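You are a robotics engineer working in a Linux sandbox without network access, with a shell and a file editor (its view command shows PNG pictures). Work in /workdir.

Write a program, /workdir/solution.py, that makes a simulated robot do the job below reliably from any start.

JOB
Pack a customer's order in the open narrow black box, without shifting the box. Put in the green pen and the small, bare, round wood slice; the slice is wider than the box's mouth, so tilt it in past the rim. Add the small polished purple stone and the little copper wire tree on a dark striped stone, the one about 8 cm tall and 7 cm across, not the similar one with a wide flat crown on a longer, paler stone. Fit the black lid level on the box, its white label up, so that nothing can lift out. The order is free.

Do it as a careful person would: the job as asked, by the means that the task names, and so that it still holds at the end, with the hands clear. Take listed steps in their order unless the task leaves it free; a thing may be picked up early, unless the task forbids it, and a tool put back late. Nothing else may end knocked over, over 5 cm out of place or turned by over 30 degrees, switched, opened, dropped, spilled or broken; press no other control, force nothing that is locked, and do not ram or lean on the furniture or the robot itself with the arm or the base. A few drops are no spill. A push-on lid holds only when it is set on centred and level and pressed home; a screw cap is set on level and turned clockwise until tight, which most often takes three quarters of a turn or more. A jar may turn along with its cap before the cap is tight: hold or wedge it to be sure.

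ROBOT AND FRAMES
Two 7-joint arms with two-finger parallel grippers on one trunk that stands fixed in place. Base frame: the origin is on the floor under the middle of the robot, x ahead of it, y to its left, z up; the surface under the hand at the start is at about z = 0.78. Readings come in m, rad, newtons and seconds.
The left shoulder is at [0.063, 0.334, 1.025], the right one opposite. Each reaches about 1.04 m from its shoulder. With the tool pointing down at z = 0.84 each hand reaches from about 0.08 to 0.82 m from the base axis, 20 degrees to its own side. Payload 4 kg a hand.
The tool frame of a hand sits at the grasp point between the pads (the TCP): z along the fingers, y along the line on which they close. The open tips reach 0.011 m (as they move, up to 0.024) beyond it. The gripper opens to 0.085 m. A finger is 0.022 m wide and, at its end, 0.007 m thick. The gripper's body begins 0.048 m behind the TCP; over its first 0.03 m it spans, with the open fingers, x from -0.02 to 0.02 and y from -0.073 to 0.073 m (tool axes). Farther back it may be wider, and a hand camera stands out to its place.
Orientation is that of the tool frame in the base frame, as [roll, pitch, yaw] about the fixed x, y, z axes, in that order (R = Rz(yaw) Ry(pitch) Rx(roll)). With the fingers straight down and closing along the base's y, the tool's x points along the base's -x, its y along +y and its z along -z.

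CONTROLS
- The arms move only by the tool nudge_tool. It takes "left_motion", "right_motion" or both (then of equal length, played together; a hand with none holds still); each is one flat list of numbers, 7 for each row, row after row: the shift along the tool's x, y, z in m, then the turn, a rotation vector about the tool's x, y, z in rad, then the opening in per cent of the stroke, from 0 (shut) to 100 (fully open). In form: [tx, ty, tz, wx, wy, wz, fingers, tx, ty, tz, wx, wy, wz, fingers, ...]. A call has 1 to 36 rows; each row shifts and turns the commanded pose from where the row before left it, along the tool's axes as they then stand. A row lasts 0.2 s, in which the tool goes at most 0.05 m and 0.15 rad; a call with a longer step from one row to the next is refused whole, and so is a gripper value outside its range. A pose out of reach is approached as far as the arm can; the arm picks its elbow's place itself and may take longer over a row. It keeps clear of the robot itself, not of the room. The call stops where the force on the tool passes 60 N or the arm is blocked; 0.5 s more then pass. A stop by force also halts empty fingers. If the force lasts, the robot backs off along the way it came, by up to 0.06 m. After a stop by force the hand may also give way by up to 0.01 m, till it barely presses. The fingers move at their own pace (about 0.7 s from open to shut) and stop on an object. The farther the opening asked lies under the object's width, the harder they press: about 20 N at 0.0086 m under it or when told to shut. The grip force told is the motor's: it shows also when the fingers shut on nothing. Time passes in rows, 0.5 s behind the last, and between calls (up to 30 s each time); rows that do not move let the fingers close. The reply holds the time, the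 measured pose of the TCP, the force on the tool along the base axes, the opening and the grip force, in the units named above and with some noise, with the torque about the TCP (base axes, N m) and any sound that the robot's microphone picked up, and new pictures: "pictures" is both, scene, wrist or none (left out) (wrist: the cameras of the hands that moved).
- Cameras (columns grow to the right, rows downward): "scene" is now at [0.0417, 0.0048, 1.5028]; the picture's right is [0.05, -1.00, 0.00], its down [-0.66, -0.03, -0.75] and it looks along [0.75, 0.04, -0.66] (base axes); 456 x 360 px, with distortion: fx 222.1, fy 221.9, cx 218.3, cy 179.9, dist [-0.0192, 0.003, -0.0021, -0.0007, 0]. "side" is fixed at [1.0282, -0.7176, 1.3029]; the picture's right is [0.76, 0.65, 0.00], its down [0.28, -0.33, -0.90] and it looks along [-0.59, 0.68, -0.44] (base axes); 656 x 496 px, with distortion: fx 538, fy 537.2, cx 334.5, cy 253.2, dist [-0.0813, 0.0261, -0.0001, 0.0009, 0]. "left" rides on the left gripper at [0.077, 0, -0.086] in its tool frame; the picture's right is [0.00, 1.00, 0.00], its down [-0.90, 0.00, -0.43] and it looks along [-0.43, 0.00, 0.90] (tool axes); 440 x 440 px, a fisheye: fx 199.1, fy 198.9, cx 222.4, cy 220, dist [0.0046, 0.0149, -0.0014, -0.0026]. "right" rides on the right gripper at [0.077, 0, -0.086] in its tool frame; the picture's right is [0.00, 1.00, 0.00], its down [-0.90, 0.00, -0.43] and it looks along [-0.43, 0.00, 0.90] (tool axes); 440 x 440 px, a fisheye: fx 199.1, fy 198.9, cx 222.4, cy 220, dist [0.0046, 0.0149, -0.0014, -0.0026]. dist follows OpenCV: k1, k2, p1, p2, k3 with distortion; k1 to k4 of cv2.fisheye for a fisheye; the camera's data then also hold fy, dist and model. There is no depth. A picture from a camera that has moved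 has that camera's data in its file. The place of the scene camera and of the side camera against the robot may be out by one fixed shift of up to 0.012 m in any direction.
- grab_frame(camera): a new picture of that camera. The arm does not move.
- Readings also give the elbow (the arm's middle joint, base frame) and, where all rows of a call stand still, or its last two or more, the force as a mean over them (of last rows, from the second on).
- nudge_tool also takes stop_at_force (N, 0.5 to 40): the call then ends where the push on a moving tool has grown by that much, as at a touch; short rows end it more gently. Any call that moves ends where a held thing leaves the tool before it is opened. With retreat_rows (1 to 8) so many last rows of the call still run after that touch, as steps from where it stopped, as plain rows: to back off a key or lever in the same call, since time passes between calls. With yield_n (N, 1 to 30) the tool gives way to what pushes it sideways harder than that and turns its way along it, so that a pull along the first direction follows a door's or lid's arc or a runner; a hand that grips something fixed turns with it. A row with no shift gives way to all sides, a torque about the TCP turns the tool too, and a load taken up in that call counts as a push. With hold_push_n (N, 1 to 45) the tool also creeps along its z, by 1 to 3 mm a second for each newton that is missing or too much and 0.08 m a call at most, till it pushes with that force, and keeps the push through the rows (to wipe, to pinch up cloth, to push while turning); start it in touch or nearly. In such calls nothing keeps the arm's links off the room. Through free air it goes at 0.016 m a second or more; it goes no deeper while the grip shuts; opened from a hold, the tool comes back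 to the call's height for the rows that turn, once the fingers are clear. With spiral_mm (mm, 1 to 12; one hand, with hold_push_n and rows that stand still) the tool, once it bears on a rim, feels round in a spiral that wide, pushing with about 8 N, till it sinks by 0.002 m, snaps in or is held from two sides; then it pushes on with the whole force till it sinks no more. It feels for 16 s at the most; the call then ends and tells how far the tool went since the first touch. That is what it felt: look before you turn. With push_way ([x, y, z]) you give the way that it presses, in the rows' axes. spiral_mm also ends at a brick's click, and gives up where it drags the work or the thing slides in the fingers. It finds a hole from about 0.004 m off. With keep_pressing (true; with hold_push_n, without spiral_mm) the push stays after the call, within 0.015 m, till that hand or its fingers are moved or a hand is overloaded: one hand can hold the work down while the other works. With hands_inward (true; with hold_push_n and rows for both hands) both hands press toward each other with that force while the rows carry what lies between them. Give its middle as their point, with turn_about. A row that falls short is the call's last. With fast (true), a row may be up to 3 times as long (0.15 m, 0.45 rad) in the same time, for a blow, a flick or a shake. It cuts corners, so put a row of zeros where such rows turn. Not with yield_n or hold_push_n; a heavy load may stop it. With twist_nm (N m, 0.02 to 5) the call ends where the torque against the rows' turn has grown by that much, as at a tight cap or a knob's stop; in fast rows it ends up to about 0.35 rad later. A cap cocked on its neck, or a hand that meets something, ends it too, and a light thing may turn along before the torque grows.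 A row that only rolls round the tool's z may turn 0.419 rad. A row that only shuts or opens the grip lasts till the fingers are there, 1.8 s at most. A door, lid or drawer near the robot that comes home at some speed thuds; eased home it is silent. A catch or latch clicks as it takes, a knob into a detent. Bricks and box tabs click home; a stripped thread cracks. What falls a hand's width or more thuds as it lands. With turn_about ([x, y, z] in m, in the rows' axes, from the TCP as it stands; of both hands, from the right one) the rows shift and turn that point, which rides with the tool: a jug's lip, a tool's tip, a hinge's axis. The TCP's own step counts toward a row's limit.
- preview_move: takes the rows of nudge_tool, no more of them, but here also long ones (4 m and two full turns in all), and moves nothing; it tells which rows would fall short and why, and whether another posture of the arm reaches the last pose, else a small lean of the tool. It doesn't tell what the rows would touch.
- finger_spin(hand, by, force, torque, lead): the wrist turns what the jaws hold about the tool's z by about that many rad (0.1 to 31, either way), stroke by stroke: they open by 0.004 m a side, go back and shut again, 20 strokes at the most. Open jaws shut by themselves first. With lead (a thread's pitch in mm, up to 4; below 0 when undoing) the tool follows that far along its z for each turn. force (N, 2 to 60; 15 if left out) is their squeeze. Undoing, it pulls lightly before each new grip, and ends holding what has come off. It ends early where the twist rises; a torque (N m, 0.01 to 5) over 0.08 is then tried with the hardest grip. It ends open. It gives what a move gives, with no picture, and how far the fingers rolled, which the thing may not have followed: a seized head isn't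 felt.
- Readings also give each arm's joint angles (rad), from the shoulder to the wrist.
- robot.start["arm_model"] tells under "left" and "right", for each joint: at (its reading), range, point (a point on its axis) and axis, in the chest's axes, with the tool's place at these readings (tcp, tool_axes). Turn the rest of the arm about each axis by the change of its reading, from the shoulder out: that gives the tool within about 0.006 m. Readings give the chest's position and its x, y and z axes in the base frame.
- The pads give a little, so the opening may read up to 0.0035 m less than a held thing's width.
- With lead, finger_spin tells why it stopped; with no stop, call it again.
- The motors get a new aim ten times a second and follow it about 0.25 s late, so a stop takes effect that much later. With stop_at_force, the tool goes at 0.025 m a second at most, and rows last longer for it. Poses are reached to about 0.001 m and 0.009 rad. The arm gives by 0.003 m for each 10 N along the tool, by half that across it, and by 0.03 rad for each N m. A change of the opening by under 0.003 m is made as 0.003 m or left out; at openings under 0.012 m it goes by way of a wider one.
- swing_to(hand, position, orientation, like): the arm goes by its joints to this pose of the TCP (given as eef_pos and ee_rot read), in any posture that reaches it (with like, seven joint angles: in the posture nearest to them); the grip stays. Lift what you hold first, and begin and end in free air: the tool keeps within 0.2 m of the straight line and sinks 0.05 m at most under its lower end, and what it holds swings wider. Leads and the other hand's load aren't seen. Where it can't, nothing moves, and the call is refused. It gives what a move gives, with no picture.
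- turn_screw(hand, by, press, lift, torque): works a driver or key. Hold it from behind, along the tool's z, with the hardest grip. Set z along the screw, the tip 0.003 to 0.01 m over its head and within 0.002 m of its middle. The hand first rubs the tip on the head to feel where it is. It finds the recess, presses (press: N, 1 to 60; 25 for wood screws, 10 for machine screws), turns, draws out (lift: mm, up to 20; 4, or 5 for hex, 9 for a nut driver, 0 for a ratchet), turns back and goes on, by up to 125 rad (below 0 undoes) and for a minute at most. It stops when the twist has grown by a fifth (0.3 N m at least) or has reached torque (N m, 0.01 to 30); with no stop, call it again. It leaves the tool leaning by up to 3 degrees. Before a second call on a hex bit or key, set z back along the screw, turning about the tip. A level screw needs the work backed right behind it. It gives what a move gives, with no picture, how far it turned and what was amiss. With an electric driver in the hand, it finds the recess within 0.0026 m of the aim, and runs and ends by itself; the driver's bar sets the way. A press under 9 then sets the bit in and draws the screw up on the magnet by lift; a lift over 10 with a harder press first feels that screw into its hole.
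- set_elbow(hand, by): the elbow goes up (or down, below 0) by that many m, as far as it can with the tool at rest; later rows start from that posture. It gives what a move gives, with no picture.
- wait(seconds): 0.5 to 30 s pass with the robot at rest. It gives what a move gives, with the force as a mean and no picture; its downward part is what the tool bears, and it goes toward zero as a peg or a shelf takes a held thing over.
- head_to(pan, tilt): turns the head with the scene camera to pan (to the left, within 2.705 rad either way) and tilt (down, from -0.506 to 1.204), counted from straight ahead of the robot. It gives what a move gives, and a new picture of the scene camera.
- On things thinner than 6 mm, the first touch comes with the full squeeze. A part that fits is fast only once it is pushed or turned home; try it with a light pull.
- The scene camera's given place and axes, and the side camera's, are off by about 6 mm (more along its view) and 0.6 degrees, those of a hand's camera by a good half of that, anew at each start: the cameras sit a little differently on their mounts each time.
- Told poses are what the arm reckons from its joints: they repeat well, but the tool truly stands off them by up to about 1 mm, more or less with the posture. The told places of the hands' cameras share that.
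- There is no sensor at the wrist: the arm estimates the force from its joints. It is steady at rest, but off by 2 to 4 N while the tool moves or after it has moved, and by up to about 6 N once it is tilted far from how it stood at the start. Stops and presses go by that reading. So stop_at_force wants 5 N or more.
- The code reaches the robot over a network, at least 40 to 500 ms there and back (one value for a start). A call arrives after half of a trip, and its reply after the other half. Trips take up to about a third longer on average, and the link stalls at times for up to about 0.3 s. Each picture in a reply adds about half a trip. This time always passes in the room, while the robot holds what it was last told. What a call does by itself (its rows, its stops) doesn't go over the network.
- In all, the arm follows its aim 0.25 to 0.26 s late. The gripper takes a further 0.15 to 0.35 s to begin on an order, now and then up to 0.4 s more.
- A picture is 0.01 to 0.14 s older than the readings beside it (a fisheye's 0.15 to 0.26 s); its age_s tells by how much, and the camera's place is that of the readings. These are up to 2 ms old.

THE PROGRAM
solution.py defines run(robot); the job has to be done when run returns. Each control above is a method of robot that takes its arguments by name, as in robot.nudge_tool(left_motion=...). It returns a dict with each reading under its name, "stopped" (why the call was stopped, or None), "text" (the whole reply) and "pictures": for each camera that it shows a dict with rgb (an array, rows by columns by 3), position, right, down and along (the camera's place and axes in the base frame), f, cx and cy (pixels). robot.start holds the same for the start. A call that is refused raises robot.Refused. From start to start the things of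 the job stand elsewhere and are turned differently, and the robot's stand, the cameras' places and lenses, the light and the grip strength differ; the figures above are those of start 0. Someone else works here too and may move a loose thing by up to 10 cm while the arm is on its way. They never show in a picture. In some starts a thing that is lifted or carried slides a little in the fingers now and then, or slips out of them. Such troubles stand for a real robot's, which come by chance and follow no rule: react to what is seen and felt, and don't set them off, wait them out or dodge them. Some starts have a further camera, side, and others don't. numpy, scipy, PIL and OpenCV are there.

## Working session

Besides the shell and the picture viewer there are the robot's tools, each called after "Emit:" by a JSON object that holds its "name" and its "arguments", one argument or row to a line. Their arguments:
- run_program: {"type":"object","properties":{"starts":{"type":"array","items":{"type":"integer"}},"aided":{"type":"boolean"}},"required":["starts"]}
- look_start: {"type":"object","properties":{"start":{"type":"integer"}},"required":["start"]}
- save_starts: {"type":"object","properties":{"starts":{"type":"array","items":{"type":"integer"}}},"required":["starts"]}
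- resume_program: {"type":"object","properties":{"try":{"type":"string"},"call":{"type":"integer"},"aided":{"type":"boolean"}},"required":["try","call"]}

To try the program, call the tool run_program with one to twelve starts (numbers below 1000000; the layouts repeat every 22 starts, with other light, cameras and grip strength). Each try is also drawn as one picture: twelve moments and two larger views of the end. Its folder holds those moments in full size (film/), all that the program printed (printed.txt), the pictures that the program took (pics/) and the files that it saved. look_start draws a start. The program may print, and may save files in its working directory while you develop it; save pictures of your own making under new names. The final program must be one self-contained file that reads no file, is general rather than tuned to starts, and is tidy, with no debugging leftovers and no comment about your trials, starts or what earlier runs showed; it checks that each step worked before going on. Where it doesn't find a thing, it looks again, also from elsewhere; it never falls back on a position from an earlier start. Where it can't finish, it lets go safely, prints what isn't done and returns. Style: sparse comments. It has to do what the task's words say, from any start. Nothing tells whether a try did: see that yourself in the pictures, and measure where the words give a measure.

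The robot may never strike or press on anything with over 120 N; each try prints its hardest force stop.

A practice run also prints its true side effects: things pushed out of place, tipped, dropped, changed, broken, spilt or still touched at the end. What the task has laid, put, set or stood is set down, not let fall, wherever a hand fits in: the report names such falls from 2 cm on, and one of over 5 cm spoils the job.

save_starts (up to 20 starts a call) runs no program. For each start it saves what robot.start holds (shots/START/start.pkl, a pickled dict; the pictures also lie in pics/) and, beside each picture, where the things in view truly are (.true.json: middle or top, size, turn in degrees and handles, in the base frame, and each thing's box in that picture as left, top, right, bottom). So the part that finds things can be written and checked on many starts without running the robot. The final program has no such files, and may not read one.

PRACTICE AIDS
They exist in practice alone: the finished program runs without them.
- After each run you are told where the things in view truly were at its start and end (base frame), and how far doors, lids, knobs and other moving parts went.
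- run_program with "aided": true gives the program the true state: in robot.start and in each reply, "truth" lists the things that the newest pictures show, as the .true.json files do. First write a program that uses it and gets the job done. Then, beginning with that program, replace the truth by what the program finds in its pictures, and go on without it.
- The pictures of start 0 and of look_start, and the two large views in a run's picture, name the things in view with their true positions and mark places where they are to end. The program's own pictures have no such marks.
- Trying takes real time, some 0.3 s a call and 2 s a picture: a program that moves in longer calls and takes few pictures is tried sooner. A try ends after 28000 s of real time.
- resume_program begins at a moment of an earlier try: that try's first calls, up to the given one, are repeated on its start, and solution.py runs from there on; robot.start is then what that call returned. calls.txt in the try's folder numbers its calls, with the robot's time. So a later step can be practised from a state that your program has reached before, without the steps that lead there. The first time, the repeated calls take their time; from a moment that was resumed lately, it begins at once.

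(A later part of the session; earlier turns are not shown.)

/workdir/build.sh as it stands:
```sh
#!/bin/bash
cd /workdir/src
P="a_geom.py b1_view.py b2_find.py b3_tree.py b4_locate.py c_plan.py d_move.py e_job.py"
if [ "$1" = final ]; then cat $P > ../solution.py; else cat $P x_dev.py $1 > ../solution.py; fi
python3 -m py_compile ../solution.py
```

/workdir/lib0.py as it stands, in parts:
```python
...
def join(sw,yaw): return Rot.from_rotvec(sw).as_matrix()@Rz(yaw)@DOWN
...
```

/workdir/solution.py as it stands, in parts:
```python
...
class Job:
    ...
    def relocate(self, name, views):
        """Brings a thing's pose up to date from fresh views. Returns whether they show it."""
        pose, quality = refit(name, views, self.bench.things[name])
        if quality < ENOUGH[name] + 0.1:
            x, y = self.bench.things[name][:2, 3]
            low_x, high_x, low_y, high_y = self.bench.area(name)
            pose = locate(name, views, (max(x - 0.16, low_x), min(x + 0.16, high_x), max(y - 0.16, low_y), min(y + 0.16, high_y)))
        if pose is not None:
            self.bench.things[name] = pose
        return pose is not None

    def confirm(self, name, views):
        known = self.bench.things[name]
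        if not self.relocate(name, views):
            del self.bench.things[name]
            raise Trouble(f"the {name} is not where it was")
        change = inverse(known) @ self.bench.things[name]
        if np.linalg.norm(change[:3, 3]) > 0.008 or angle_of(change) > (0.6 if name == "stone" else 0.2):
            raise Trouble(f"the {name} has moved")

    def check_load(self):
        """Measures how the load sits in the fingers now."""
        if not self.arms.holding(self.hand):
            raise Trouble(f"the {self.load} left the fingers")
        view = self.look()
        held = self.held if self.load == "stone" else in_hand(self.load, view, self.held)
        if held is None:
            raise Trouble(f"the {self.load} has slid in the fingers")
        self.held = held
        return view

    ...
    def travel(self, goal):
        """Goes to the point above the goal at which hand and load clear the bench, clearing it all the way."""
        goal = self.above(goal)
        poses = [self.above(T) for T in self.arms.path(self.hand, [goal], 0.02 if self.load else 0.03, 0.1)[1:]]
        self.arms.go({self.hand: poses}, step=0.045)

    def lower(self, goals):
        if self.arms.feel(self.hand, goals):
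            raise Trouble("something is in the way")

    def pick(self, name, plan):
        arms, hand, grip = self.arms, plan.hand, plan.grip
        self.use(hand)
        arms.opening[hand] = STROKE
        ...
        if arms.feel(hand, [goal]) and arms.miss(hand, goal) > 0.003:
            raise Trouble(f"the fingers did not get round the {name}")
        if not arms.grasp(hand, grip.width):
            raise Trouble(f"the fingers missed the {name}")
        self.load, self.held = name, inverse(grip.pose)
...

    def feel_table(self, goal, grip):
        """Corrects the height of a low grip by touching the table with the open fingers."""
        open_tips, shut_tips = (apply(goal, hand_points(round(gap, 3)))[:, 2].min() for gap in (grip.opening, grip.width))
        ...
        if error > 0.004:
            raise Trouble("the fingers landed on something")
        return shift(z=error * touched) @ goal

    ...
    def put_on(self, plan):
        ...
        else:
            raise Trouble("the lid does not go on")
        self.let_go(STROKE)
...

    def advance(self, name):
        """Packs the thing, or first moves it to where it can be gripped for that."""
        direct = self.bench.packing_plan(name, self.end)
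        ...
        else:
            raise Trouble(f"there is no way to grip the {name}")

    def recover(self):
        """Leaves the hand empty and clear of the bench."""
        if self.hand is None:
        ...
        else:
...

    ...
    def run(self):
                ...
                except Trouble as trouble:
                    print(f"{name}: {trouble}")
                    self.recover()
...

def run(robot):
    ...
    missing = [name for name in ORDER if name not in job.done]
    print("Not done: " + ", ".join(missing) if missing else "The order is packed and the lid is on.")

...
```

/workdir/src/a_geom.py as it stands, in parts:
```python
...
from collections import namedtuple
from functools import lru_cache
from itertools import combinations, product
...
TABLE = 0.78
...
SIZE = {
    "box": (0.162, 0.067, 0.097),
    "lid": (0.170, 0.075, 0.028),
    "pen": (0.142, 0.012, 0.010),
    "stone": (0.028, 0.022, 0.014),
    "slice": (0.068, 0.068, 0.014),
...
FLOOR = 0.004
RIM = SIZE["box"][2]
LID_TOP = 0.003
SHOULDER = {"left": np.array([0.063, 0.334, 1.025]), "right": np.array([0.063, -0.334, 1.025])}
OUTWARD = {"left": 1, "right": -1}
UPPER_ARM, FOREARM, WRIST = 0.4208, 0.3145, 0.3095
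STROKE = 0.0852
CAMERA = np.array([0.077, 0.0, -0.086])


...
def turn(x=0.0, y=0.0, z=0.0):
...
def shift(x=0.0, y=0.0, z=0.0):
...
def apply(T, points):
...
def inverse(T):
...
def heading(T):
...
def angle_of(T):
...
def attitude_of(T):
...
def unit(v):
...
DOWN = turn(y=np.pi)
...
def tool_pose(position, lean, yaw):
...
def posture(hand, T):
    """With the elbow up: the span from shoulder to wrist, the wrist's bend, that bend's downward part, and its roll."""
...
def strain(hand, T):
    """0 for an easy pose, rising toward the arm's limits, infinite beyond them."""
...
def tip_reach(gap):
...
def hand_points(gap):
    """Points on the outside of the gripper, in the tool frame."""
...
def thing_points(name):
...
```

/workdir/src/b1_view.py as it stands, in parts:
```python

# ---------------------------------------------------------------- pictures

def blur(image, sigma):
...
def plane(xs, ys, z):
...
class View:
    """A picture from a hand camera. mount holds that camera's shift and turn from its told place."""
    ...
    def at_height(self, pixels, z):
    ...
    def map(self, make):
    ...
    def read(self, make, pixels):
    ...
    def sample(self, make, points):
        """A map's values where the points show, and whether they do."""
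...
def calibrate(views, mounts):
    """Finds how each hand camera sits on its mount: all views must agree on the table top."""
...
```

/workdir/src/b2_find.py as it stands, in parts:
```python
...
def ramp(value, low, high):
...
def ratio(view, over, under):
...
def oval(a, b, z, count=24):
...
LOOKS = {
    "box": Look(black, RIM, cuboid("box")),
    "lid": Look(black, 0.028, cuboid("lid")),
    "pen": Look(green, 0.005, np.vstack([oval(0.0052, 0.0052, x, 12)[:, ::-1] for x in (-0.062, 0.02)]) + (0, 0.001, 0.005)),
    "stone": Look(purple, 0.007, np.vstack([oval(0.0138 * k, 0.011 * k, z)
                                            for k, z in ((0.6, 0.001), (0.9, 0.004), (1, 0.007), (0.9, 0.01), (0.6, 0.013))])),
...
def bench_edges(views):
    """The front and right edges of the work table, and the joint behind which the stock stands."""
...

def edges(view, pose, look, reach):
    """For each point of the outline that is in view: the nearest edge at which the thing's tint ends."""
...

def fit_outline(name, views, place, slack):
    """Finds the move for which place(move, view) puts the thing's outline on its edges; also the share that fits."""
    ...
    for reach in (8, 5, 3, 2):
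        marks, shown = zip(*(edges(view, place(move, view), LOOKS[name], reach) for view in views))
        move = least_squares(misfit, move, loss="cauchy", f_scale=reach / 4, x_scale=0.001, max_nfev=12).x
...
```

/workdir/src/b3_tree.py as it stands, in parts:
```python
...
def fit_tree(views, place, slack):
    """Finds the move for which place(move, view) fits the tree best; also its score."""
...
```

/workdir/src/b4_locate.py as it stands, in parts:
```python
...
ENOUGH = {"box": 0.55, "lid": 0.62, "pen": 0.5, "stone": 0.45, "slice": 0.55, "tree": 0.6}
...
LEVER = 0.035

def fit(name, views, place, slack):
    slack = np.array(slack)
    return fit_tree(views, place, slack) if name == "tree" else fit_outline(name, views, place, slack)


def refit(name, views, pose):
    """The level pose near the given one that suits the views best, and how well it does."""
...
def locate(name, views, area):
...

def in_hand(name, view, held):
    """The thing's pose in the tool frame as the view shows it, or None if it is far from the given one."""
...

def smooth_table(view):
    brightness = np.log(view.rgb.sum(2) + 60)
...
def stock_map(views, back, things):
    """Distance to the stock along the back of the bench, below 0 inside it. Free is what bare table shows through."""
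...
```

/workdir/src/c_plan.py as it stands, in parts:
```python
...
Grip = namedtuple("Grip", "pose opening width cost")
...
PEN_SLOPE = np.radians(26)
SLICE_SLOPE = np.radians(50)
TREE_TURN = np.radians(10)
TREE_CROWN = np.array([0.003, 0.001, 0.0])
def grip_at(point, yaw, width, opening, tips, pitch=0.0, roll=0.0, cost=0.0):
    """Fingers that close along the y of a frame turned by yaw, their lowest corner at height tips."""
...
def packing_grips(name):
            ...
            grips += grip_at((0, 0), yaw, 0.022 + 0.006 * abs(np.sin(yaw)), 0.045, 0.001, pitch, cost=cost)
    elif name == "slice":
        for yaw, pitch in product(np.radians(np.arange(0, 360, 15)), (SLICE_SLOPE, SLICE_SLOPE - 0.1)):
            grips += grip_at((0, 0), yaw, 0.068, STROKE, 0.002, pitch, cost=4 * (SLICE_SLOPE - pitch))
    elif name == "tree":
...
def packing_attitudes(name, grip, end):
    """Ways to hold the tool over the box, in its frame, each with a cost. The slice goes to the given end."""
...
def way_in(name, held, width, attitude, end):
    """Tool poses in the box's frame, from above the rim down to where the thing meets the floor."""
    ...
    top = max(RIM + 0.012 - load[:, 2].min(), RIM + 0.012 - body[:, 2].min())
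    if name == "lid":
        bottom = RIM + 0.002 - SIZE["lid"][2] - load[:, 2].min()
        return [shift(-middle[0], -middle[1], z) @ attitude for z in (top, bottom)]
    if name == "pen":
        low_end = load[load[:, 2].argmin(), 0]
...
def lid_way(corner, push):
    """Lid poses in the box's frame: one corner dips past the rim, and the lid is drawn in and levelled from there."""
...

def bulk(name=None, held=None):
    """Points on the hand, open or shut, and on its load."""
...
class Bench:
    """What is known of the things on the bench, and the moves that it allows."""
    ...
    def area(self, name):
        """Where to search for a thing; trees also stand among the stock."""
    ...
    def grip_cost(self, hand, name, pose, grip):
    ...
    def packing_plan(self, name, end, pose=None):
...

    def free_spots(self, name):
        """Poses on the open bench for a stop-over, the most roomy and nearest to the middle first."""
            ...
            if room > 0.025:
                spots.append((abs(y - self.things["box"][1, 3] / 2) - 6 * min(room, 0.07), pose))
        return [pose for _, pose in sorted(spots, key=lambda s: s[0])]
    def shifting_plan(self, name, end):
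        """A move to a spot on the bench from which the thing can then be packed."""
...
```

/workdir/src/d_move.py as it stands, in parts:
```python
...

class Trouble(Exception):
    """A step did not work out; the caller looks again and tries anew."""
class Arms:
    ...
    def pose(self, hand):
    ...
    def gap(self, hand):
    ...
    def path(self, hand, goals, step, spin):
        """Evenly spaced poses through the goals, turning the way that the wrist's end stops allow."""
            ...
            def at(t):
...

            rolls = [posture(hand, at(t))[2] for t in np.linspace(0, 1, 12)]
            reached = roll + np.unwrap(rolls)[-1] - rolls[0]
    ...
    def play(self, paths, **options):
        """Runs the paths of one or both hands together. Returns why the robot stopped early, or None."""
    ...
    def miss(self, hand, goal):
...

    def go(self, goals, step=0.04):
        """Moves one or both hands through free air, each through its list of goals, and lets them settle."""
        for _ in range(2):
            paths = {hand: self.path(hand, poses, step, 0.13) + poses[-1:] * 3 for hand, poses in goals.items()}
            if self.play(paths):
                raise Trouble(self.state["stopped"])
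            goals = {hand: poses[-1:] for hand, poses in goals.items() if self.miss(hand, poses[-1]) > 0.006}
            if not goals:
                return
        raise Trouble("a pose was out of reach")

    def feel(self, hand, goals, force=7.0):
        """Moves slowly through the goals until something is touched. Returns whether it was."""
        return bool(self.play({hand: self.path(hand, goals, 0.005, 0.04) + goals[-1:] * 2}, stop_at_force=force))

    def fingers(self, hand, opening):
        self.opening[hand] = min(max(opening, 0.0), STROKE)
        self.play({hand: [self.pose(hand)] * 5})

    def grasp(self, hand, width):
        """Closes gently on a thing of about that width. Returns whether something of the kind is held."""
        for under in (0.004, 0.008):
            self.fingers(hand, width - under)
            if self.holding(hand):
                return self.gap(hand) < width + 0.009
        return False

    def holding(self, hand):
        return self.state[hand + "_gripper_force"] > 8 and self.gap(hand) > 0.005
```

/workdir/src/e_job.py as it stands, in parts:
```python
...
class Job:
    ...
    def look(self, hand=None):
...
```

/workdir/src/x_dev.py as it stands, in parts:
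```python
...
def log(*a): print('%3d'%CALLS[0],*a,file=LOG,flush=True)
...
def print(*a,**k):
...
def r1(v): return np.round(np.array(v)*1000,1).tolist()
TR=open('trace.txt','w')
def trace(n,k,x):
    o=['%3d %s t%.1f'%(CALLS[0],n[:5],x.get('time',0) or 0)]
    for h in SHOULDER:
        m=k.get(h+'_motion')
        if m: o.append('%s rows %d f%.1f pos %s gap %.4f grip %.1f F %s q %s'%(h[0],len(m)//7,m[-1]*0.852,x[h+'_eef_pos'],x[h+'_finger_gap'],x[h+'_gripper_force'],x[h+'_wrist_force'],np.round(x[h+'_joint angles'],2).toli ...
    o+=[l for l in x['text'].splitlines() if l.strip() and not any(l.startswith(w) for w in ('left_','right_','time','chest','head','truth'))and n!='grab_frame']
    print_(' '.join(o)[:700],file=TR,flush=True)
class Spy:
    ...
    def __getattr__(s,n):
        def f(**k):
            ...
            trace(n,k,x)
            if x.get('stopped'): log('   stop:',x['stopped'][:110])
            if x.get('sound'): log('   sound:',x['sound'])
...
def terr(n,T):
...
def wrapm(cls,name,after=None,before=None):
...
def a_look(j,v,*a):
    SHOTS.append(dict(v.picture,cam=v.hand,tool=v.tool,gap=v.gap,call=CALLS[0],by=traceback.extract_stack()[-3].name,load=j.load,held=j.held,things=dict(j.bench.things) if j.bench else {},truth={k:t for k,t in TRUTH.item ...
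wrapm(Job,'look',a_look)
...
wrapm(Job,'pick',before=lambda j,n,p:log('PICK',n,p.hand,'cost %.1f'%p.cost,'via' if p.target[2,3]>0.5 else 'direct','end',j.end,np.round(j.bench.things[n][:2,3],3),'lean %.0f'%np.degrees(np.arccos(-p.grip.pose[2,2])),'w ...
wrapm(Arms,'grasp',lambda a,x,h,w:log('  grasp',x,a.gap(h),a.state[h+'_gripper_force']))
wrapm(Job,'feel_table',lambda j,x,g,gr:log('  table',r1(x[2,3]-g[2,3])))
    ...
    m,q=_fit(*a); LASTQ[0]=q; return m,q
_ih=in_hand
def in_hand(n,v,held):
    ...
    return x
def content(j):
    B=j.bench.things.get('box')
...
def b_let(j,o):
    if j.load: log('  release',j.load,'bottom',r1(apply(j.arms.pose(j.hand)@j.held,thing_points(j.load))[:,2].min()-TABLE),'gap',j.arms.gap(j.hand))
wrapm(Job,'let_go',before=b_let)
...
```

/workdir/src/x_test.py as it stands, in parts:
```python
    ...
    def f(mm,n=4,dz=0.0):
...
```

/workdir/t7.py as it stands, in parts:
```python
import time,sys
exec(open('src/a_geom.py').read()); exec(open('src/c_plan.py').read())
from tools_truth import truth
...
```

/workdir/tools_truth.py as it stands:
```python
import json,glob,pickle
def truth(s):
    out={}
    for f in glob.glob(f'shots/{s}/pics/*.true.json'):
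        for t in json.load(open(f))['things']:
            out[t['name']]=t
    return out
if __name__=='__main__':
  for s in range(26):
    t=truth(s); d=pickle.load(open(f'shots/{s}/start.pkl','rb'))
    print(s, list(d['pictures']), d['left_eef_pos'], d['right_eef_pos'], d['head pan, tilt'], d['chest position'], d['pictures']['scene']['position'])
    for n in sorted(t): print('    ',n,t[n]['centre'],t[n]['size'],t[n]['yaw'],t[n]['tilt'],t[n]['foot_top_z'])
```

```bash
cd /workdir && python3 - <<'E'
p='src/d_move.py'; s=open(p).read()
s=s.replace("posture(hand, at(t))[2]","posture(hand, at(t))[3]")
a=s.index("    def go(self"); 
s=s[:a]+'''    def go(self, goals, step=0.04):
        """Moves one or both hands through free air, each through its list of goals, and lets them settle."""
        for _ in range(2):
            paths = {hand: self.path(hand, poses, step, 0.13) + poses[-1:] * 3 for hand, poses in goals.items()}
            if self.play(paths):
                raise Trouble(self.state["stopped"])
            raised = [hand for hand in goals if self.raise_elbow(hand)]
            goals = {hand: poses[-1:] for hand, poses in goals.items() if self.miss(hand, poses[-1]) > 0.006}
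            if not goals:
                return
        raise Trouble("a pose was out of reach")

    def raise_elbow(self, hand):
        """Brings back an elbow that has drifted sideways, as the plans count on it being up."""
        way = unit(apply(self.pose(hand), (0, 0, -WRIST)) - SHOULDER[hand])
        side = unit(np.array([-way[1], way[0], 0.0]))
        elbow = np.array(self.state[hand + "_elbow"]) - SHOULDER[hand]
        if abs(elbow @ side) > 0.5 * elbow @ np.cross(way, side):
            self.state = self.robot.set_elbow(hand=hand, by=0.3)

    def unwind(self, hand, goal):
        """Swings the arm to the goal in its plain posture, if the shoulder or the wrist has flipped over."""
        joints = self.state[hand + "_joint angles"]
        if min(joints[1], joints[5]) < 0 or self.miss(hand, goal) > 0.03:
            orientation = Rotation.from_matrix(goal[:3, :3]).as_euler("xyz").tolist()
            self.state = self.robot.swing_to(hand=hand, position=goal[:3, 3].tolist(), orientation=orientation, like=PLAIN)

    def feel(self, hand, goals, force=7.0):
        """Moves slowly through the goals until something is touched. Returns whether it was."""
        return bool(self.play({hand: self.path(hand, goals, 0.005, 0.04) + goals[-1:] * 2}, stop_at_force=force))

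    def fingers(self, hand, opening):
        self.opening[hand] = min(max(opening, 0.0), STROKE)
        self.play({hand: [self.pose(hand)] * 3})

    def grasp(self, hand, width, force):
        """Closes on a thing of about that width with at least that force. Returns whether such a thing is held."""
        for opening in (width - 0.004, width - 0.009) if width > 0.012 else (0.0,):
            self.fingers(hand, opening)
            if self.holding(hand) and self.state[hand + "_gripper_force"] > force:
                break
        return self.holding(hand) and self.gap(hand) < width + 0.009

    def holding(self, hand):
        return self.state[hand + "_gripper_force"] > 2 and self.gap(hand) > max(self.opening[hand] + 0.001, 0.005)
'''
s=s.replace("""            raised = [hand for hand in goals if self.raise_elbow(hand)]
""","""            for hand in goals:
                self.raise_elbow(hand)
""")
s=s.replace('''class Trouble''','''PLAIN = [-0.86, 0.38, 0.0, 1.54, 0.0, 1.22, 0.0]


class Trouble''')
open(p,'w').write(s)

p='src/b2_find.py'; s=open(p).read()
s=s.replace("def fit_outline(name, views, place, slack):","def fit_outline(look, views, place, slack):").replace("LOOKS[name], reach)","look, reach)")
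open(p,'w').write(s)

p='src/b4_locate.py'; s=open(p).read()
s=s.replace('''def fit(name, views, place, slack):
    slack = np.array(slack)
    return fit_tree(views, place, slack) if name == "tree" else fit_outline(name, views, place, slack)
''','''def fit(name, views, place, slack, look=None):
    slack = np.array(slack)
    return fit_tree(views, place, slack) if name == "tree" else fit_outline(look or LOOKS[name], views, place, slack)
''')
a=s.index("def in_hand"); b=s.index("def smooth_table")
s=s[:a]+'''class Load:
    """A thing in the fingers. Its pose in the tool frame is followed from how it looked when it was gripped."""

    def __init__(self, name, held, view):
        self.name, self.held, self.look = name, held, LOOKS.get(name)
        self.pads = shift(z=tip_reach(view.gap) - 0.006)
        self.gripped = self.first_seen = held
        if name == "slice":
            found = edges(view, view.tool @ held, self.look, 6)[0][3]
            if len(found) > 60:
                face = apply(inverse(view.tool @ held), view.at_height(found, TABLE + SIZE[name][2]))
                self.look = self.look._replace(corners=rounded(face))
        self.first_seen = self.measure(view)

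    def measure(self, view):
        if self.name == "stone":
            return self.first_seen

        def slid(move):
            return self.pads @ shift(*move[:3]) @ turn(0, move[3] / LEVER, move[4] / LEVER) @ inverse(self.pads) @ start

        start = self.first_seen
        for _ in range(2):
            move, quality = fit(self.name, [view], lambda move, view: view.tool @ slid(move),
                                (0.002, 0.0005, 0.001, 0.002, 0.0005), self.look)
            start = slid(move)
            if quality > ENOUGH[self.name] + 0.1:
                break
        return start if quality > 0.85 * ENOUGH[self.name] else None

    def follow(self, view):
        """Brings held up to date. Returns whether the thing was recognised."""
        seen = self.measure(view)
        if seen is not None:
            self.held = seen @ inverse(self.first_seen) @ self.gripped
        return seen is not None


def rounded(points):
    """A smooth closed curve through level points that lie roughly on a circle."""
    def waves(angles):
        return np.column_stack([f(k * angles) for k in range(5) for f in (np.cos, np.sin)])

    angles, radii = np.arctan2(points[:, 1], points[:, 0]), np.hypot(points[:, 0], points[:, 1])
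    shape = least_squares(lambda c: np.append(waves(angles) @ c - radii, 0.1 * c[2:]), np.eye(10)[0] * np.median(radii),
                          loss="cauchy", f_scale=0.0004, x_scale=0.001).x
    curve = oval(1, 1, points[0, 2], 48)
    curve[:, :2] *= (waves(np.arctan2(curve[:, 1], curve[:, 0])) @ shape)[:, None]
    return curve


def dim_wood(view):
    return ramp(ratio(view, 1, 2), 0.06, 0.14) * ramp(ratio(view, 0, 1), 0.32, 0.22) * (1 - view.map(green))


def in_box(name, view, box):
    """Whether the thing's tint shows through the mouth of the box."""
    tint = {"tree": copper, "slice": dim_wood}.get(name) or LOOKS[name].tint
    mouth = plane(np.arange(-0.075, 0.075, 0.001), np.arange(-0.028, 0.028, 0.001), RIM)
    values, shown = view.sample(tint, apply(box, mouth))
    return blur(values * shown, 100 * min(SIZE[name][:2])).max() > 0.4


def labelled(views, lid):
    """Whether the lid shows a bright patch on its top."""
    top = apply(lid, plane(np.arange(-0.078, 0.078, 0.002), np.arange(-0.03, 0.03, 0.002), SIZE["lid"][2]))
    shades = [np.exp(values[shown]) for values, shown in (view.sample(shade, top) for view in views) if shown.sum() > 500]
    return any(np.percentile(values, 98) > 1.6 * np.median(values) for values in shades)


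'''+s[b:]
open(p,'w').write(s)

p='src/c_plan.py'; s=open(p).read()
s=s.replace("SLICE_SLOPE = np.radians(50)\n","")
s=s.replace("""        for yaw, pitch in product(np.radians(np.arange(0, 360, 15)), (SLICE_SLOPE, SLICE_SLOPE - 0.1)):
            grips += grip_at((0, 0), yaw, 0.068, STROKE, 0.002, pitch, cost=4 * (SLICE_SLOPE - pitch))""","""        for yaw, slope in product(np.radians(np.arange(0, 360, 15)), (55, 50, 45)):
            grips += grip_at((0, 0), yaw, 0.068, STROKE, 0.002, np.radians(slope), cost=0.1 * (55 - slope))""")
s=s.replace("""    if name == "slice":
        return [(turn(y=-end * lean) @ T, 5 * (0.35 - lean)) for T in along for lean in (0.35, 0.2, 0.0)]""","""    if name == "slice":
        steeper = turn(y=0.08 * np.sign(grip.pose[2, 0]))
        return [(turn(y=-end * lean) @ T @ steeper, 5 * (0.35 - lean)) for T in along for lean in (0.35, 0.2, 0.0)]""")
s=s.replace("""    if name == "lid":
        bottom = RIM + 0.002 - SIZE["lid"][2] - load[:, 2].min()
        return [shift(-middle[0], -middle[1], z) @ attitude for z in (top, bottom)]
""","""    if name == "lid":
        return [shift(-middle[0], -middle[1], z) @ attitude for z in (top, top - 0.037)]
""")
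s=s.replace("""abs(y - self.things["box"][1, 3] / 2)""","abs(y - 0.05)")
open(p,'w').write(s)
E
python3 - <<'E'
import os; os.chdir('/workdir')
from dev import *
g=packing_grips('slice')[0]
for T,c in packing_attitudes('slice',g,1): print(np.degrees(np.arccos((T@inverse(g.pose))[2,2])).round(1), np.ptp(apply(T@inverse(g.pose),thing_points('slice')),axis=0).round(4))
E
```

```text
53.2 [0.0694 0.0541 0.0627]
51.4 [0.0688 0.0541 0.0619]
50.4 [0.068  0.0541 0.0613]
53.2 [0.0694 0.0541 0.0627]
51.4 [0.0688 0.0541 0.0619]
50.4 [0.068  0.0541 0.0613]
```

```bash
cd /workdir && python3 - <<'E'
p='src/c_plan.py'; s=open(p).read()
s=s.replace("""        steeper = turn(y=0.08 * np.sign(grip.pose[2, 0]))
        return [(turn(y=-end * lean) @ T @ steeper,""","""        return [(turn(y=-end * lean) @ T @ turn(y=-0.08),""")
s=s.replace("def bulk(name=None, held=None):","def bulk(name=None, held=None):")
open(p,'w').write(s)
E
cat > src/e_job.py <<'E'


# ---------------------------------------------------------------- the job

ORDER = ("pen", "stone", "slice", "tree", "lid")
# Where the left hand stops to look over the bench: x, y, z, yaw and forward lean. The right hand keeps beside it.
STATIONS = [(0.50, 0.47, 1.06, 1.2, 0.0), (0.57, 0.44, 0.98, 1.9, 0.25), (0.46, 0.38, 0.96, 2.6, 0.0),
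            (0.58, 0.32, 1.06, 3.3, 0.3), (0.50, 0.27, 0.96, 4.3, 0.0), (0.56, 0.20, 0.97, 4.5, 0.35),
            (0.47, 0.15, 1.04, 3.6, 0.0), (0.57, 0.10, 0.98, 2.6, 0.35), (0.54, 0.04, 0.96, 1.4, 0.35)]


class Moved(Trouble):
    """A thing was found again a little way off; the rest of the bench is still known."""


def parked(hand):
    return tool_pose((0.36, 0.68 * OUTWARD[hand], 1.0), np.zeros(3), np.pi + 0.86 * OUTWARD[hand])


class Job:
    def __init__(self, robot):
        self.robot, self.arms = robot, Arms(robot)
        self.mounts = {hand: np.zeros(6) for hand in SHOULDER}
        self.bench = None
        self.hand, self.load = None, None
        self.end = 1
        self.surveys = 0
        self.upset, self.stale = False, True
        self.released, self.done = set(), set()

    # ---- looking

    def look(self, hand=None):
        hand = hand or self.hand
        picture = self.robot.grab_frame(camera=hand)["pictures"][hand]
        return View(hand, picture, self.arms.pose(hand), self.arms.gap(hand), self.mounts[hand])

    def survey(self):
        """Looks over the whole bench with both hands, each time from other places, and finds what is still to be packed."""
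        offset = np.array([-0.02 * (self.surveys % 3), 0.03 * (self.surveys % 2), 0.0])
        self.surveys += 1
        if self.hand:
            self.park()
        views = []
        for *place, yaw, lean in STATIONS:
            self.arms.go({hand: [tool_pose(offset + place - (0, 0.46 * (hand == "right"), 0), (0, -lean, 0), yaw * OUTWARD[hand])]
                          for hand in SHOULDER})
            views += [self.look(hand) for hand in SHOULDER]
        self.park()
        if self.bench is None:
            calibrate(views, self.mounts)
            self.bench = Bench(*bench_edges(views))
        bench = self.bench
        found = {name: locate(name, views, bench.area(name)) for name in SIZE if name not in self.done}
        bench.things = {name: pose for name, pose in found.items() if pose is not None}
        bench.stock = stock_map(views, bench.back, bench.things)
        self.stale = False

    def relocate(self, name, views):
        """Brings a thing's pose up to date from fresh views. Returns whether they show it."""
        pose, quality = refit(name, views, self.bench.things[name])
        if quality < ENOUGH[name] + 0.1:
            x, y = self.bench.things[name][:2, 3]
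            low_x, high_x, low_y, high_y = self.bench.area(name)
            pose = locate(name, views, (max(x - 0.16, low_x), min(x + 0.16, high_x), max(y - 0.16, low_y), min(y + 0.16, high_y)))
        if pose is not None:
            self.bench.things[name] = pose
        return pose is not None

    def confirm(self, name, view):
        known = self.bench.things[name]
        if not self.relocate(name, [view]):
            raise Trouble(f"the {name} is not where it was")
        change = inverse(known) @ self.bench.things[name]
        if np.linalg.norm(change[:3, 3]) > 0.008 or angle_of(change) > (0.6 if name == "stone" else 0.2):
            raise Moved(f"the {name} has moved")

    def check_load(self):
        """Measures how the load sits in the fingers now."""
        view = self.look()
        if not self.arms.holding(self.hand):
            raise Trouble(f"the {self.load.name} left the fingers")
        if not self.load.follow(view):
            raise Trouble(f"the {self.load.name} has slid in the fingers")
        return view

    def look_into_box(self, hand):
        """Takes the empty hand's camera over the middle of the box and measures the box from there."""
        self.use(hand)
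        poses = [self.bench.things["box"] @ turn(z=yaw) @ shift(0.065, 0, RIM + 0.06) @ DOWN for yaw in np.arange(8) * np.pi / 4]
        now = self.arms.pose(hand)
        self.arms.opening[hand] = STROKE
        self.travel(min(poses, key=lambda T: 2 * strain(hand, self.above(T)) + angle_of(inverse(now) @ T)))
        view = self.look()
        if not self.relocate("box", [view]):
            raise Trouble("the box is not where it was")
        return view

    # ---- carrying

    def park(self, hands=tuple(SHOULDER)):
        self.arms.opening.update({hand: STROKE for hand in hands})
        with suppress(Trouble):
            self.arms.go({hand: [parked(hand)] for hand in hands})
        for hand in hands:
            self.arms.unwind(hand, parked(hand))
        self.hand = None

    def use(self, hand):
        if self.hand not in (None, hand):
            self.park([self.hand])
        self.hand = hand

    def above(self, T):
        return self.bench.raised(T, bulk(self.load.name, self.load.held) if self.load else bulk())

    def rise(self):
        self.arms.go({self.hand: [self.above(self.arms.pose(self.hand))]}, step=0.02)

    def travel(self, goal):
        """Goes to the point above the goal at which hand and load clear the bench, clearing it all the way."""
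        goal = self.above(goal)
        poses = [self.above(T) for T in self.arms.path(self.hand, [goal], 0.03, 0.12)[1:]]
        self.arms.go({self.hand: poses}, step=0.045)

    def lower(self, goals):
        if self.arms.feel(self.hand, goals):
            raise Trouble("something is in the way")

    def pick(self, name, plan):
        arms, hand, grip, things = self.arms, plan.hand, plan.grip, self.bench.things
        self.use(hand)
        arms.opening[hand] = STROKE
        self.travel(things[name] @ grip.pose)
        view = self.look()
        self.confirm(name, view)
        if name == "lid" and not labelled([view], things[name]):
            raise Trouble("the lid's label is not up")
        arms.opening[hand] = grip.opening
        self.lower([shift(z=0.045) @ things[name] @ grip.pose])
        self.confirm(name, self.look())
        goal = things[name] @ grip.pose
        self.lower([shift(z=0.03) @ goal, shift(z=0.008) @ goal])
        if name in ("pen", "stone"):
            goal = self.feel_table(goal, grip)
        if arms.feel(hand, [goal]) and arms.miss(hand, goal) > 0.003:
            raise Trouble(f"the fingers did not get round the {name}")
        if not arms.grasp(hand, grip.width, 2 if name == "stone" else 12):
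            raise Trouble(f"the fingers missed the {name}")
        load = Load(name, inverse(grip.pose), self.look())
        if load.first_seen is None:
            raise Trouble(f"the {name} is not between the fingers as it should be")
        self.load = load
        self.rise()

    def feel_table(self, goal, grip):
        """Corrects the height of a low grip by touching the table with the open fingers."""
        open_tips = apply(goal, hand_points(grip.opening))[:, 2].min()
        touched = self.arms.feel(self.hand, [shift(z=TABLE - open_tips - 0.005) @ goal], force=6.0)
        error = self.arms.pose(self.hand)[2, 3] - goal[2, 3] + open_tips - TABLE
        if error > 0.004:
            raise Trouble("the fingers landed on something")
        return shift(z=error * touched) @ goal

    def let_go(self, opening):
        self.arms.fingers(self.hand, opening)
        self.load = None

    def set_down(self, spot, opening):
        load = self.load
        self.travel(spot @ inverse(load.held))
        load.follow(self.look())
        goal = spot @ inverse(load.held)
        self.arms.feel(self.hand, [self.above(goal), shift(z=0.02) @ goal, shift(z=-0.008) @ goal], force=6.0)
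        if not self.arms.holding(self.hand) or self.arms.pose(self.hand)[2, 3] > goal[2, 3] + 0.012:
            raise Trouble(f"the {load.name} did not reach the table")
        self.bench.things[load.name] = spot
        self.let_go(opening)
        self.rise()

    # ---- packing

    def put_in(self, plan):
        arms, hand, load, things = self.arms, self.hand, self.load, self.bench.things

        def way(aside=0.0):
            slide = attitude_of(load.held @ plan.grip.pose)
            if angle_of(slide) > 0.35:
                raise Trouble(f"the {load.name} has turned in the fingers")
            attitude = plan.target @ inverse(slide) if load.name in ("pen", "tree") else plan.target
            return [things["box"] @ shift(y=aside) @ T for T in way_in(load.name, load.held, plan.grip.width, attitude, self.end)]

        self.travel(way()[0])
        for aside in (0.0, 0.0025, -0.0025):
            self.confirm("box", self.check_load())
            poses = way(aside)
            touched = arms.feel(hand, poses)
            bottom = apply(arms.pose(hand) @ load.held, thing_points(load.name))[:, 2].min() - TABLE - FLOOR
            back = [T for T in poses[::-1] if T[2, 3] > arms.pose(hand)[2, 3] + 0.002]
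            if not touched or not arms.holding(hand) or bottom < (0.012 if load.name == "tree" else 0.018):
                break
            arms.feel(hand, back + [self.above(poses[0])], force=25.0)
        else:
            raise Trouble(f"the {load.name} does not go in")
        if arms.holding(hand):
            self.released.add(load.name)
        self.let_go(max(arms.gap(hand), plan.grip.width) + 0.006)
        arms.feel(hand, back + [self.above(poses[0])], force=25.0)
        del things[load.name]
        if not in_box(load.name, self.look_into_box(hand), things["box"]):
            raise Trouble(f"the {load.name} does not show in the box")
        self.done.add(load.name)

    def put_on(self, plan):
        arms, hand, load, things = self.arms, self.hand, self.load, self.bench.things
        turned = turn(z=np.pi * (abs(heading(plan.target @ inverse(plan.grip.pose))) > 1.5))

        def tool(lid):
            return things["box"] @ lid @ turned @ inverse(load.held)

        for corner, push in (((1, 1), 0.001), ((-1, -1), 0.002), ((1, -1), 0.003)):
            self.travel(tool(shift(z=RIM)))
            self.check_load()
            touched = arms.feel(hand, [tool(T) for T in lid_way(corner, push)], force=10.0)
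            top = apply(arms.pose(hand) @ load.held, (0, 0, SIZE["lid"][2]))[2] - TABLE
            if not touched or not arms.holding(hand):
                raise Trouble("the lid did not meet the box")
            if top < RIM + LID_TOP + 0.003:
                break
            self.rise()
        else:
            raise Trouble("the lid does not go on")
        self.let_go(STROKE)
        self.rise()
        del things["lid"]
        if not self.lid_is_on([self.look()]):
            raise Trouble("the lid does not sit on the box")
        self.done.add("lid")

    def lid_is_on(self, views):
        seated = self.bench.things["box"] @ shift(z=RIM + LID_TOP - SIZE["lid"][2])
        pose, quality = refit("lid", views, seated)
        return quality > ENOUGH["lid"] and np.linalg.norm((pose - seated)[:3, 3]) < 0.005 and labelled(views, pose)

    def advance(self, name):
        """Packs the thing, or first moves it to where it can be gripped for that."""
        if not self.done & {"stone", "slice", "tree"}:
            self.end = self.bench.better_end()
        direct = self.bench.packing_plan(name, self.end)
        detour = None if direct and direct.cost < 4 else self.bench.shifting_plan(name, self.end)
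        if detour and (not direct or detour.cost + 3 < direct.cost):
            self.pick(name, detour)
            self.set_down(detour.target, detour.grip.opening)
        elif not direct:
            raise Trouble(f"there is no way to grip the {name}")
        elif name == "lid":
            self.look_into_box(direct.hand)
            self.pick(name, direct)
            self.put_on(direct)
        else:
            self.pick(name, direct)
            self.put_in(direct)

    # ---- the whole

    def recover(self):
        """Leaves the hand empty and clear of the bench."""
        if self.load and self.arms.holding(self.hand):
            name, gap = self.load.name, self.arms.gap(self.hand)
            grip = Grip(inverse(self.load.held), min(gap + 0.02, STROKE), gap, 0)
            self.rise()
            spots = self.bench.free_spots(name)[:120] + [self.bench.things[name]]
            self.set_down(min(spots, key=lambda spot: self.bench.grip_cost(self.hand, name, spot, grip)), grip.opening)
        elif self.hand:
            self.let_go(self.arms.gap(self.hand) + 0.012)
            self.rise()
        self.upset = False

    def step(self, name):
        if self.upset:
            self.recover()
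        if self.stale:
            self.survey()
        things = self.bench.things
        if "box" not in things:
            raise Trouble("the box is not to be seen")
        if name in things:
            return self.advance(name)
        view = self.look_into_box("left" if things["box"][1, 3] > 0 else "right")
        if not (self.lid_is_on([view]) if name == "lid" else name in self.released or in_box(name, view, things["box"])):
            raise Trouble(f"the {name} is not to be seen")
        self.done.add(name)

    def run(self):
        for name in ORDER:
            if name == "lid" and len(self.done) < len(ORDER) - 1:
                break
            for _ in range(8):
                try:
                    self.step(name)
                except (Trouble, self.robot.Refused) as trouble:
                    print(f"{name}: {trouble}")
                    self.upset, self.stale = True, self.stale or not isinstance(trouble, Moved)
                if name in self.done:
                    break
        with suppress(Trouble, self.robot.Refused):
            if self.upset:
                self.recover()
            self.park()


def run(robot):
    job = Job(robot)
    job.run()
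    missing = [name for name in ORDER if name not in job.done]
    print("Not done: " + ", ".join(missing) if missing else "The order is packed and the lid is on.")
E
python3 - <<'E'
p='/workdir/src/c_plan.py'; s=open(p).read()
s=s.replace('''    def free_spots(self''','''    def better_end(self):
        """The end of the box for stone and slice that suits the arms best; the tree takes the other."""
        def cost(end):
            plans = [self.packing_plan(name, end) for name in ("slice", "tree") if name in self.things]
            return sum(min(plan.cost, 7) if plan else 7 for plan in plans)

        return min((1, -1), key=cost)

    def free_spots(self''')
open(p,'w').write(s)
p='/workdir/src/a_geom.py'; s=open(p).read()
s=s.replace("from functools","from contextlib import suppress\nfrom functools").replace("CAMERA = np.array([0.077, 0.0, -0.086])\n","")
open(p,'w').write(s)
p='/workdir/src/x_dev.py'; s=open(p).read()
s=s.replace("load=j.load,held=j.held","load=j.load and j.load.name,held=j.load and j.load.held")
s=s.replace("lambda a,x,h,w:","lambda a,x,h,w,f:")
a=s.index("_ih=in_hand"); b=s.index("def content")
s=s[:a]+'''_follow=Load.follow
def follow(l,v):
    x=_follow(l,v); c=(0,0,SIZE[l.name][2]/2)
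    if l.name!='stone': log('  inhand',x,'q %.2f gap %.4f slid'%(LASTQ[0],v.gap),r1(apply(l.held,c)-apply(l.gripped,c)),'%.1f°'%np.degrees(angle_of(inverse(l.held)@l.gripped)),terr(l.name,v.tool@l.held))
    return x
Load.follow=follow
wrapm(Load,'__init__',lambda l,x,n,h,v:n!='stone' and log('  first q %.2f'%LASTQ[0],terr(n,v.tool@h),None if l.first_seen is None else terr(n,v.tool@l.first_seen)))
_ib=in_box
def in_box(n,v,b):
    x=_ib(n,v,b); log('  in_box',n,x); return x
'''+s[b:]
s=s.replace("log('  release',j.load,'bottom',r1(apply(j.arms.pose(j.hand)@j.held,thing_points(j.load))","log('  release',j.load.name,'bottom',r1(apply(j.arms.pose(j.hand)@j.load.held,thing_points(j.load.name))")
s=s.replace("def trace(n,k,x):\n    o=['%3d %s t%.1f'%(CALLS[0],n[:5],x.get('time',0) or 0)]","def trace(n,k,x):\n    o=['%3d %s t%.1f'%(CALLS[0],n[:5],x.get('time',0) or 0)]\n    if n in('set_elbow','swing_to'): h=k['hand']; o.append('%s pos %s q %s'%(h,x[h+'_eef_pos'],x[h+'_joint angles']))\n    if n=='swing_to': log('  SWING',h)")
s=s.replace("('left_','right_','time'","('left joints','right joints','left_','right_','time'")
s=s.replace("log('   stop:',x['stopped'][:110])","'as much as was asked' in x['stopped'] or log('   stop:',x['stopped'][:110])")
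open(p,'w').write(s)
E
./build.sh && python3 t18.py 2>&1 | cut -c1-170
```

```text
0 1 pen l0.2 | stone r0.0 | slice r5.4 VIA r2.2 w68 | tree - VIA l4.6 w45 | lid l0.0 4+1s
0 -1 pen l0.4 | stone r0.0 | slice r5.5 VIA r2.3 w68 | tree - VIA l4.6 w45 | lid l0.0 4+2s
1 1 pen - VIA l0.0 w10 | stone l0.5 | slice l0.5 | tree l4.2 VIA l1.1 w45 | lid l0.8 4+1s
1 -1 pen - VIA l0.0 w10 | stone l0.5 | slice l0.5 | tree l4.3 VIA l1.1 w45 | lid l0.8 4+2s
2 1 pen l0.0 | stone r0.2 | slice r14.6 VIA r2.5 w68 | tree l5.1 VIA l1.1 w45 | lid l0.1 4+1s
2 -1 pen l0.0 | stone r0.4 | slice r14.9 VIA r2.5 w68 | tree l4.0 VIA l1.1 w45 | lid l0.1 4+2s
3 1 pen r0.5 | stone l0.3 | slice l0.0 | tree - VIA l5.3 w45 | lid l0.0 4+0s
3 -1 pen r1.0 | stone r0.0 | slice l0.1 | tree - VIA l5.3 w45 | lid l0.0 4+1s
4 1 pen r0.4 | stone r0.1 | slice l0.0 | tree r0.1 | lid l0.0 4+0s
4 -1 pen r0.0 | stone r0.0 | slice l0.0 | tree l0.0 | lid l0.0 4+0s
5 1 pen l0.0 | stone r0.8 | slice l1.6 | tree - VIA l5.1 w45 | lid l0.1 4+0s
5 -1 pen l0.5 | stone r0.7 | slice l0.5 | tree - VIA l4.3 w45 | lid l0.1 4+1s
6 1 pen l1.1 | stone r0.0 | slice l2.1 | tree - VIA r1.1 w45 | lid l3.5 4+0s
6 -1 pen l0.6 | stone r0.2 | slice l3.1 | tree - VIA r1.2 w45 | lid l3.5 4+1s
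7 1 pen r0.6 | stone l2.7 | slice l1.5 | tree - VIA l6.1 w45 | lid l0.8 4+0s
7 -1 pen r0.1 | stone l2.7 | slice l1.6 | tree - VIA l6.4 w45 | lid l0.8 4+1s
8 1 pen l0.8 | stone l0.2 | slice l0.0 | tree - VIA l5.2 w45 | lid l0.2 4+0s
8 -1 pen l0.8 | stone l0.3 | slice l0.0 | tree - VIA l5.2 w45 | lid l0.2 4+1s
9 1 pen l0.3 | stone r0.0 | slice l0.4 | tree l0.0 | lid l0.0 4+0s
9 -1 pen l0.8 | stone r0.0 | slice r0.4 | tree l0.0 | lid l0.0 4+0s
10 1 pen - VIA r0.0 w10 | stone l1.9 | slice l1.2 | tree - VIA l11.0 w45 | lid l0.3 4+1s
10 -1 pen - VIA r0.1 w10 | stone l1.9 | slice r3.2 | tree - VIA l11.0 w45 | lid l0.3 4+2s
11 1 pen - VIA r0.1 w10 | stone r7.3 VIA r7.8 w24 | slice r0.9 | tree - VIA r17.3 w45 | lid l0.5 4+3s
11 -1 pen - VIA r0.2 w10 | stone r7.7 VIA r8.2 w24 | slice r2.3 | tree - VIA r17.2 w45 | lid l0.5 4+5s
```

Emit:
{"name": "run_program", "arguments": {
  "starts": [0,1,4,6],
  "aided": true
}}

```text
start 0: the program ran to its end; ended at 701 s after 341 calls; force stops 0; side effects: none; picture: runs/018_start0/film.png
truly, at the start (base frame, m): pen middle [0.515, -0.192, 0.785], turned 157.0 degrees; black packing box middle [0.562, -0.025, 0.828], turned -9.0 degrees; small wood slice middle [0.666, -0.368, 0.787], turned -21.0 degrees; little copper tree middle [0.761, -0.004, 0.82], turned -90.0 degrees; tumbled amethyst middle [0.537, -0.356, 0.787], turned 48.0 degrees; black packing box lid middle [0.537, 0.321, 0.794], turned -24.0 degrees
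truly, at the end (base frame, m): pen middle [0.541, -0.028, 0.789], turned 85.0 degrees; black packing box middle [0.563, -0.025, 0.828], turned -9.0 degrees; small wood slice middle [0.567, 0.008, 0.81], turned 14.0 degrees; little copper tree middle [0.421, 0.035, 0.803], turned 134.0 degrees; tumbled amethyst middle [0.57, 0.035, 0.791], turned -33.0 degrees; black packing box lid middle [0.537, 0.321, 0.794], turned -24.0 degrees

start 1: the program ran to its end; ended at 607 s after 270 calls; force stops 0; side effects: none; picture: runs/018_start1/film.png
truly, at the start (base frame, m): pen middle [0.502, -0.057, 0.785], turned 137.0 degrees; black packing box middle [0.492, 0.283, 0.828], turned -17.0 degrees; small wood slice middle [0.63, -0.13, 0.787], turned 175.0 degrees; little copper tree middle [0.665, 0.058, 0.82], turned 1.0 degrees; tumbled amethyst middle [0.45, -0.321, 0.787], turned -99.0 degrees; black packing box lid middle [0.5, 0.111, 0.794], turned -78.0 degrees; trailing bead plant middle [0.753, 0.253, 0.837], turned -90.0 degrees; flat copper tree middle [0.758, 0.139, 0.821], turned -90.0 degrees; lacy copper tree middle [0.801, 0.361, 0.846], turned -90.0 degrees
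truly, at the end (base frame, m): pen middle [0.505, 0.268, 0.79], turned -120.0 degrees; black packing box middle [0.495, 0.281, 0.828], turned -18.0 degrees; small wood slice middle [0.499, 0.315, 0.818], turned 136.0 degrees; little copper tree middle [0.481, 0.26, 0.831], turned 52.0 degrees; tumbled amethyst middle [0.501, 0.332, 0.791], turned -21.0 degrees; black packing box lid middle [0.495, 0.282, 0.866], turned 162.0 degrees

start 4: the program ran to its end; ended at 451 s after 216 calls; force stops 0; side effects: none; picture: runs/018_start4/film.png
truly, at the start (base frame, m): pen middle [0.537, -0.123, 0.785], turned -94.0 degrees; black packing box middle [0.428, 0.058, 0.828], turned -7.0 degrees; small wood slice middle [0.632, -0.1, 0.787], turned -70.0 degrees; little copper tree middle [0.554, 0.038, 0.82], turned -102.0 degrees; tumbled amethyst middle [0.533, -0.262, 0.787], turned 50.0 degrees; black packing box lid middle [0.58, 0.227, 0.794], turned 136.0 degrees
truly, at the end (base frame, m): pen middle [0.429, 0.066, 0.789], turned -116.0 degrees; black packing box middle [0.427, 0.057, 0.828], turned -8.0 degrees; small wood slice middle [0.422, 0.022, 0.811], turned -106.0 degrees; little copper tree middle [0.427, 0.083, 0.833], turned -113.0 degrees; tumbled amethyst middle [0.417, -0.008, 0.794], turned 26.0 degrees; black packing box lid middle [0.427, 0.057, 0.866], turned 173.0 degrees; tree pendant in its resin mould middle [0.755, 0.655, 0.786], turned -90.0 degrees

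start 6: the program ran to its end; ended at 1141 s after 530 calls; force stops 0; side effects: box black lid was dropped, not set down; picture: runs/018_start6/film.png
truly, at the start (base frame, m): pen middle [0.519, -0.165, 0.785], turned 155.0 degrees; black packing box middle [0.588, -0.049, 0.828], turned -92.0 degrees; small wood slice middle [0.633, -0.39, 0.787], turned -161.0 degrees; little copper tree middle [0.639, -0.141, 0.82], turned 97.0 degrees; tumbled amethyst middle [0.497, -0.363, 0.787], turned 163.0 degrees; black packing box lid middle [0.652, 0.421, 0.794], turned -3.0 degrees
truly, at the end (base frame, m): pen middle [0.588, -0.076, 0.79], turned 179.0 degrees; black packing box middle [0.59, -0.05, 0.828], turned -92.0 degrees; small wood slice middle [0.623, -0.047, 0.816], turned 154.0 degrees; little copper tree middle [0.573, -0.048, 0.824], turned -16.0 degrees; tumbled amethyst middle [0.639, -0.045, 0.791], turned -98.0 degrees; black packing box lid middle [0.494, 0.084, 0.794], turned 21.0 degrees; flat copper tree middle [0.758, 0.089, 0.821], turned -90.0 degrees; trailing bead plant middle [0.753, 0.203, 0.837], turned -90.0 degrees; small bead plant middle [0.742, -0.086, 0.815], turned -90.0 degrees; mixed chip tree middle [0.86, 0.183, 0.843], turned -90.0 degrees; lime bead wisteria middle [0.862, 0.056, 0.85], turned -90.0 degrees; bronze bead tree middle [0.848, -0.037, 0.82], turned -90.0 degrees; lacy copper tree middle [0.801, 0.311, 0.846], turned -90.0 degrees; garnet chip tree middle [0.762, -0.191, 0.821], turned -90.0 degrees; black chip tree middle [0.826, -0.137, 0.838], turned -90.0 degrees; olive pebble tree middle [0.889, 0.284, 0.85], turned -90.0 degrees
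```

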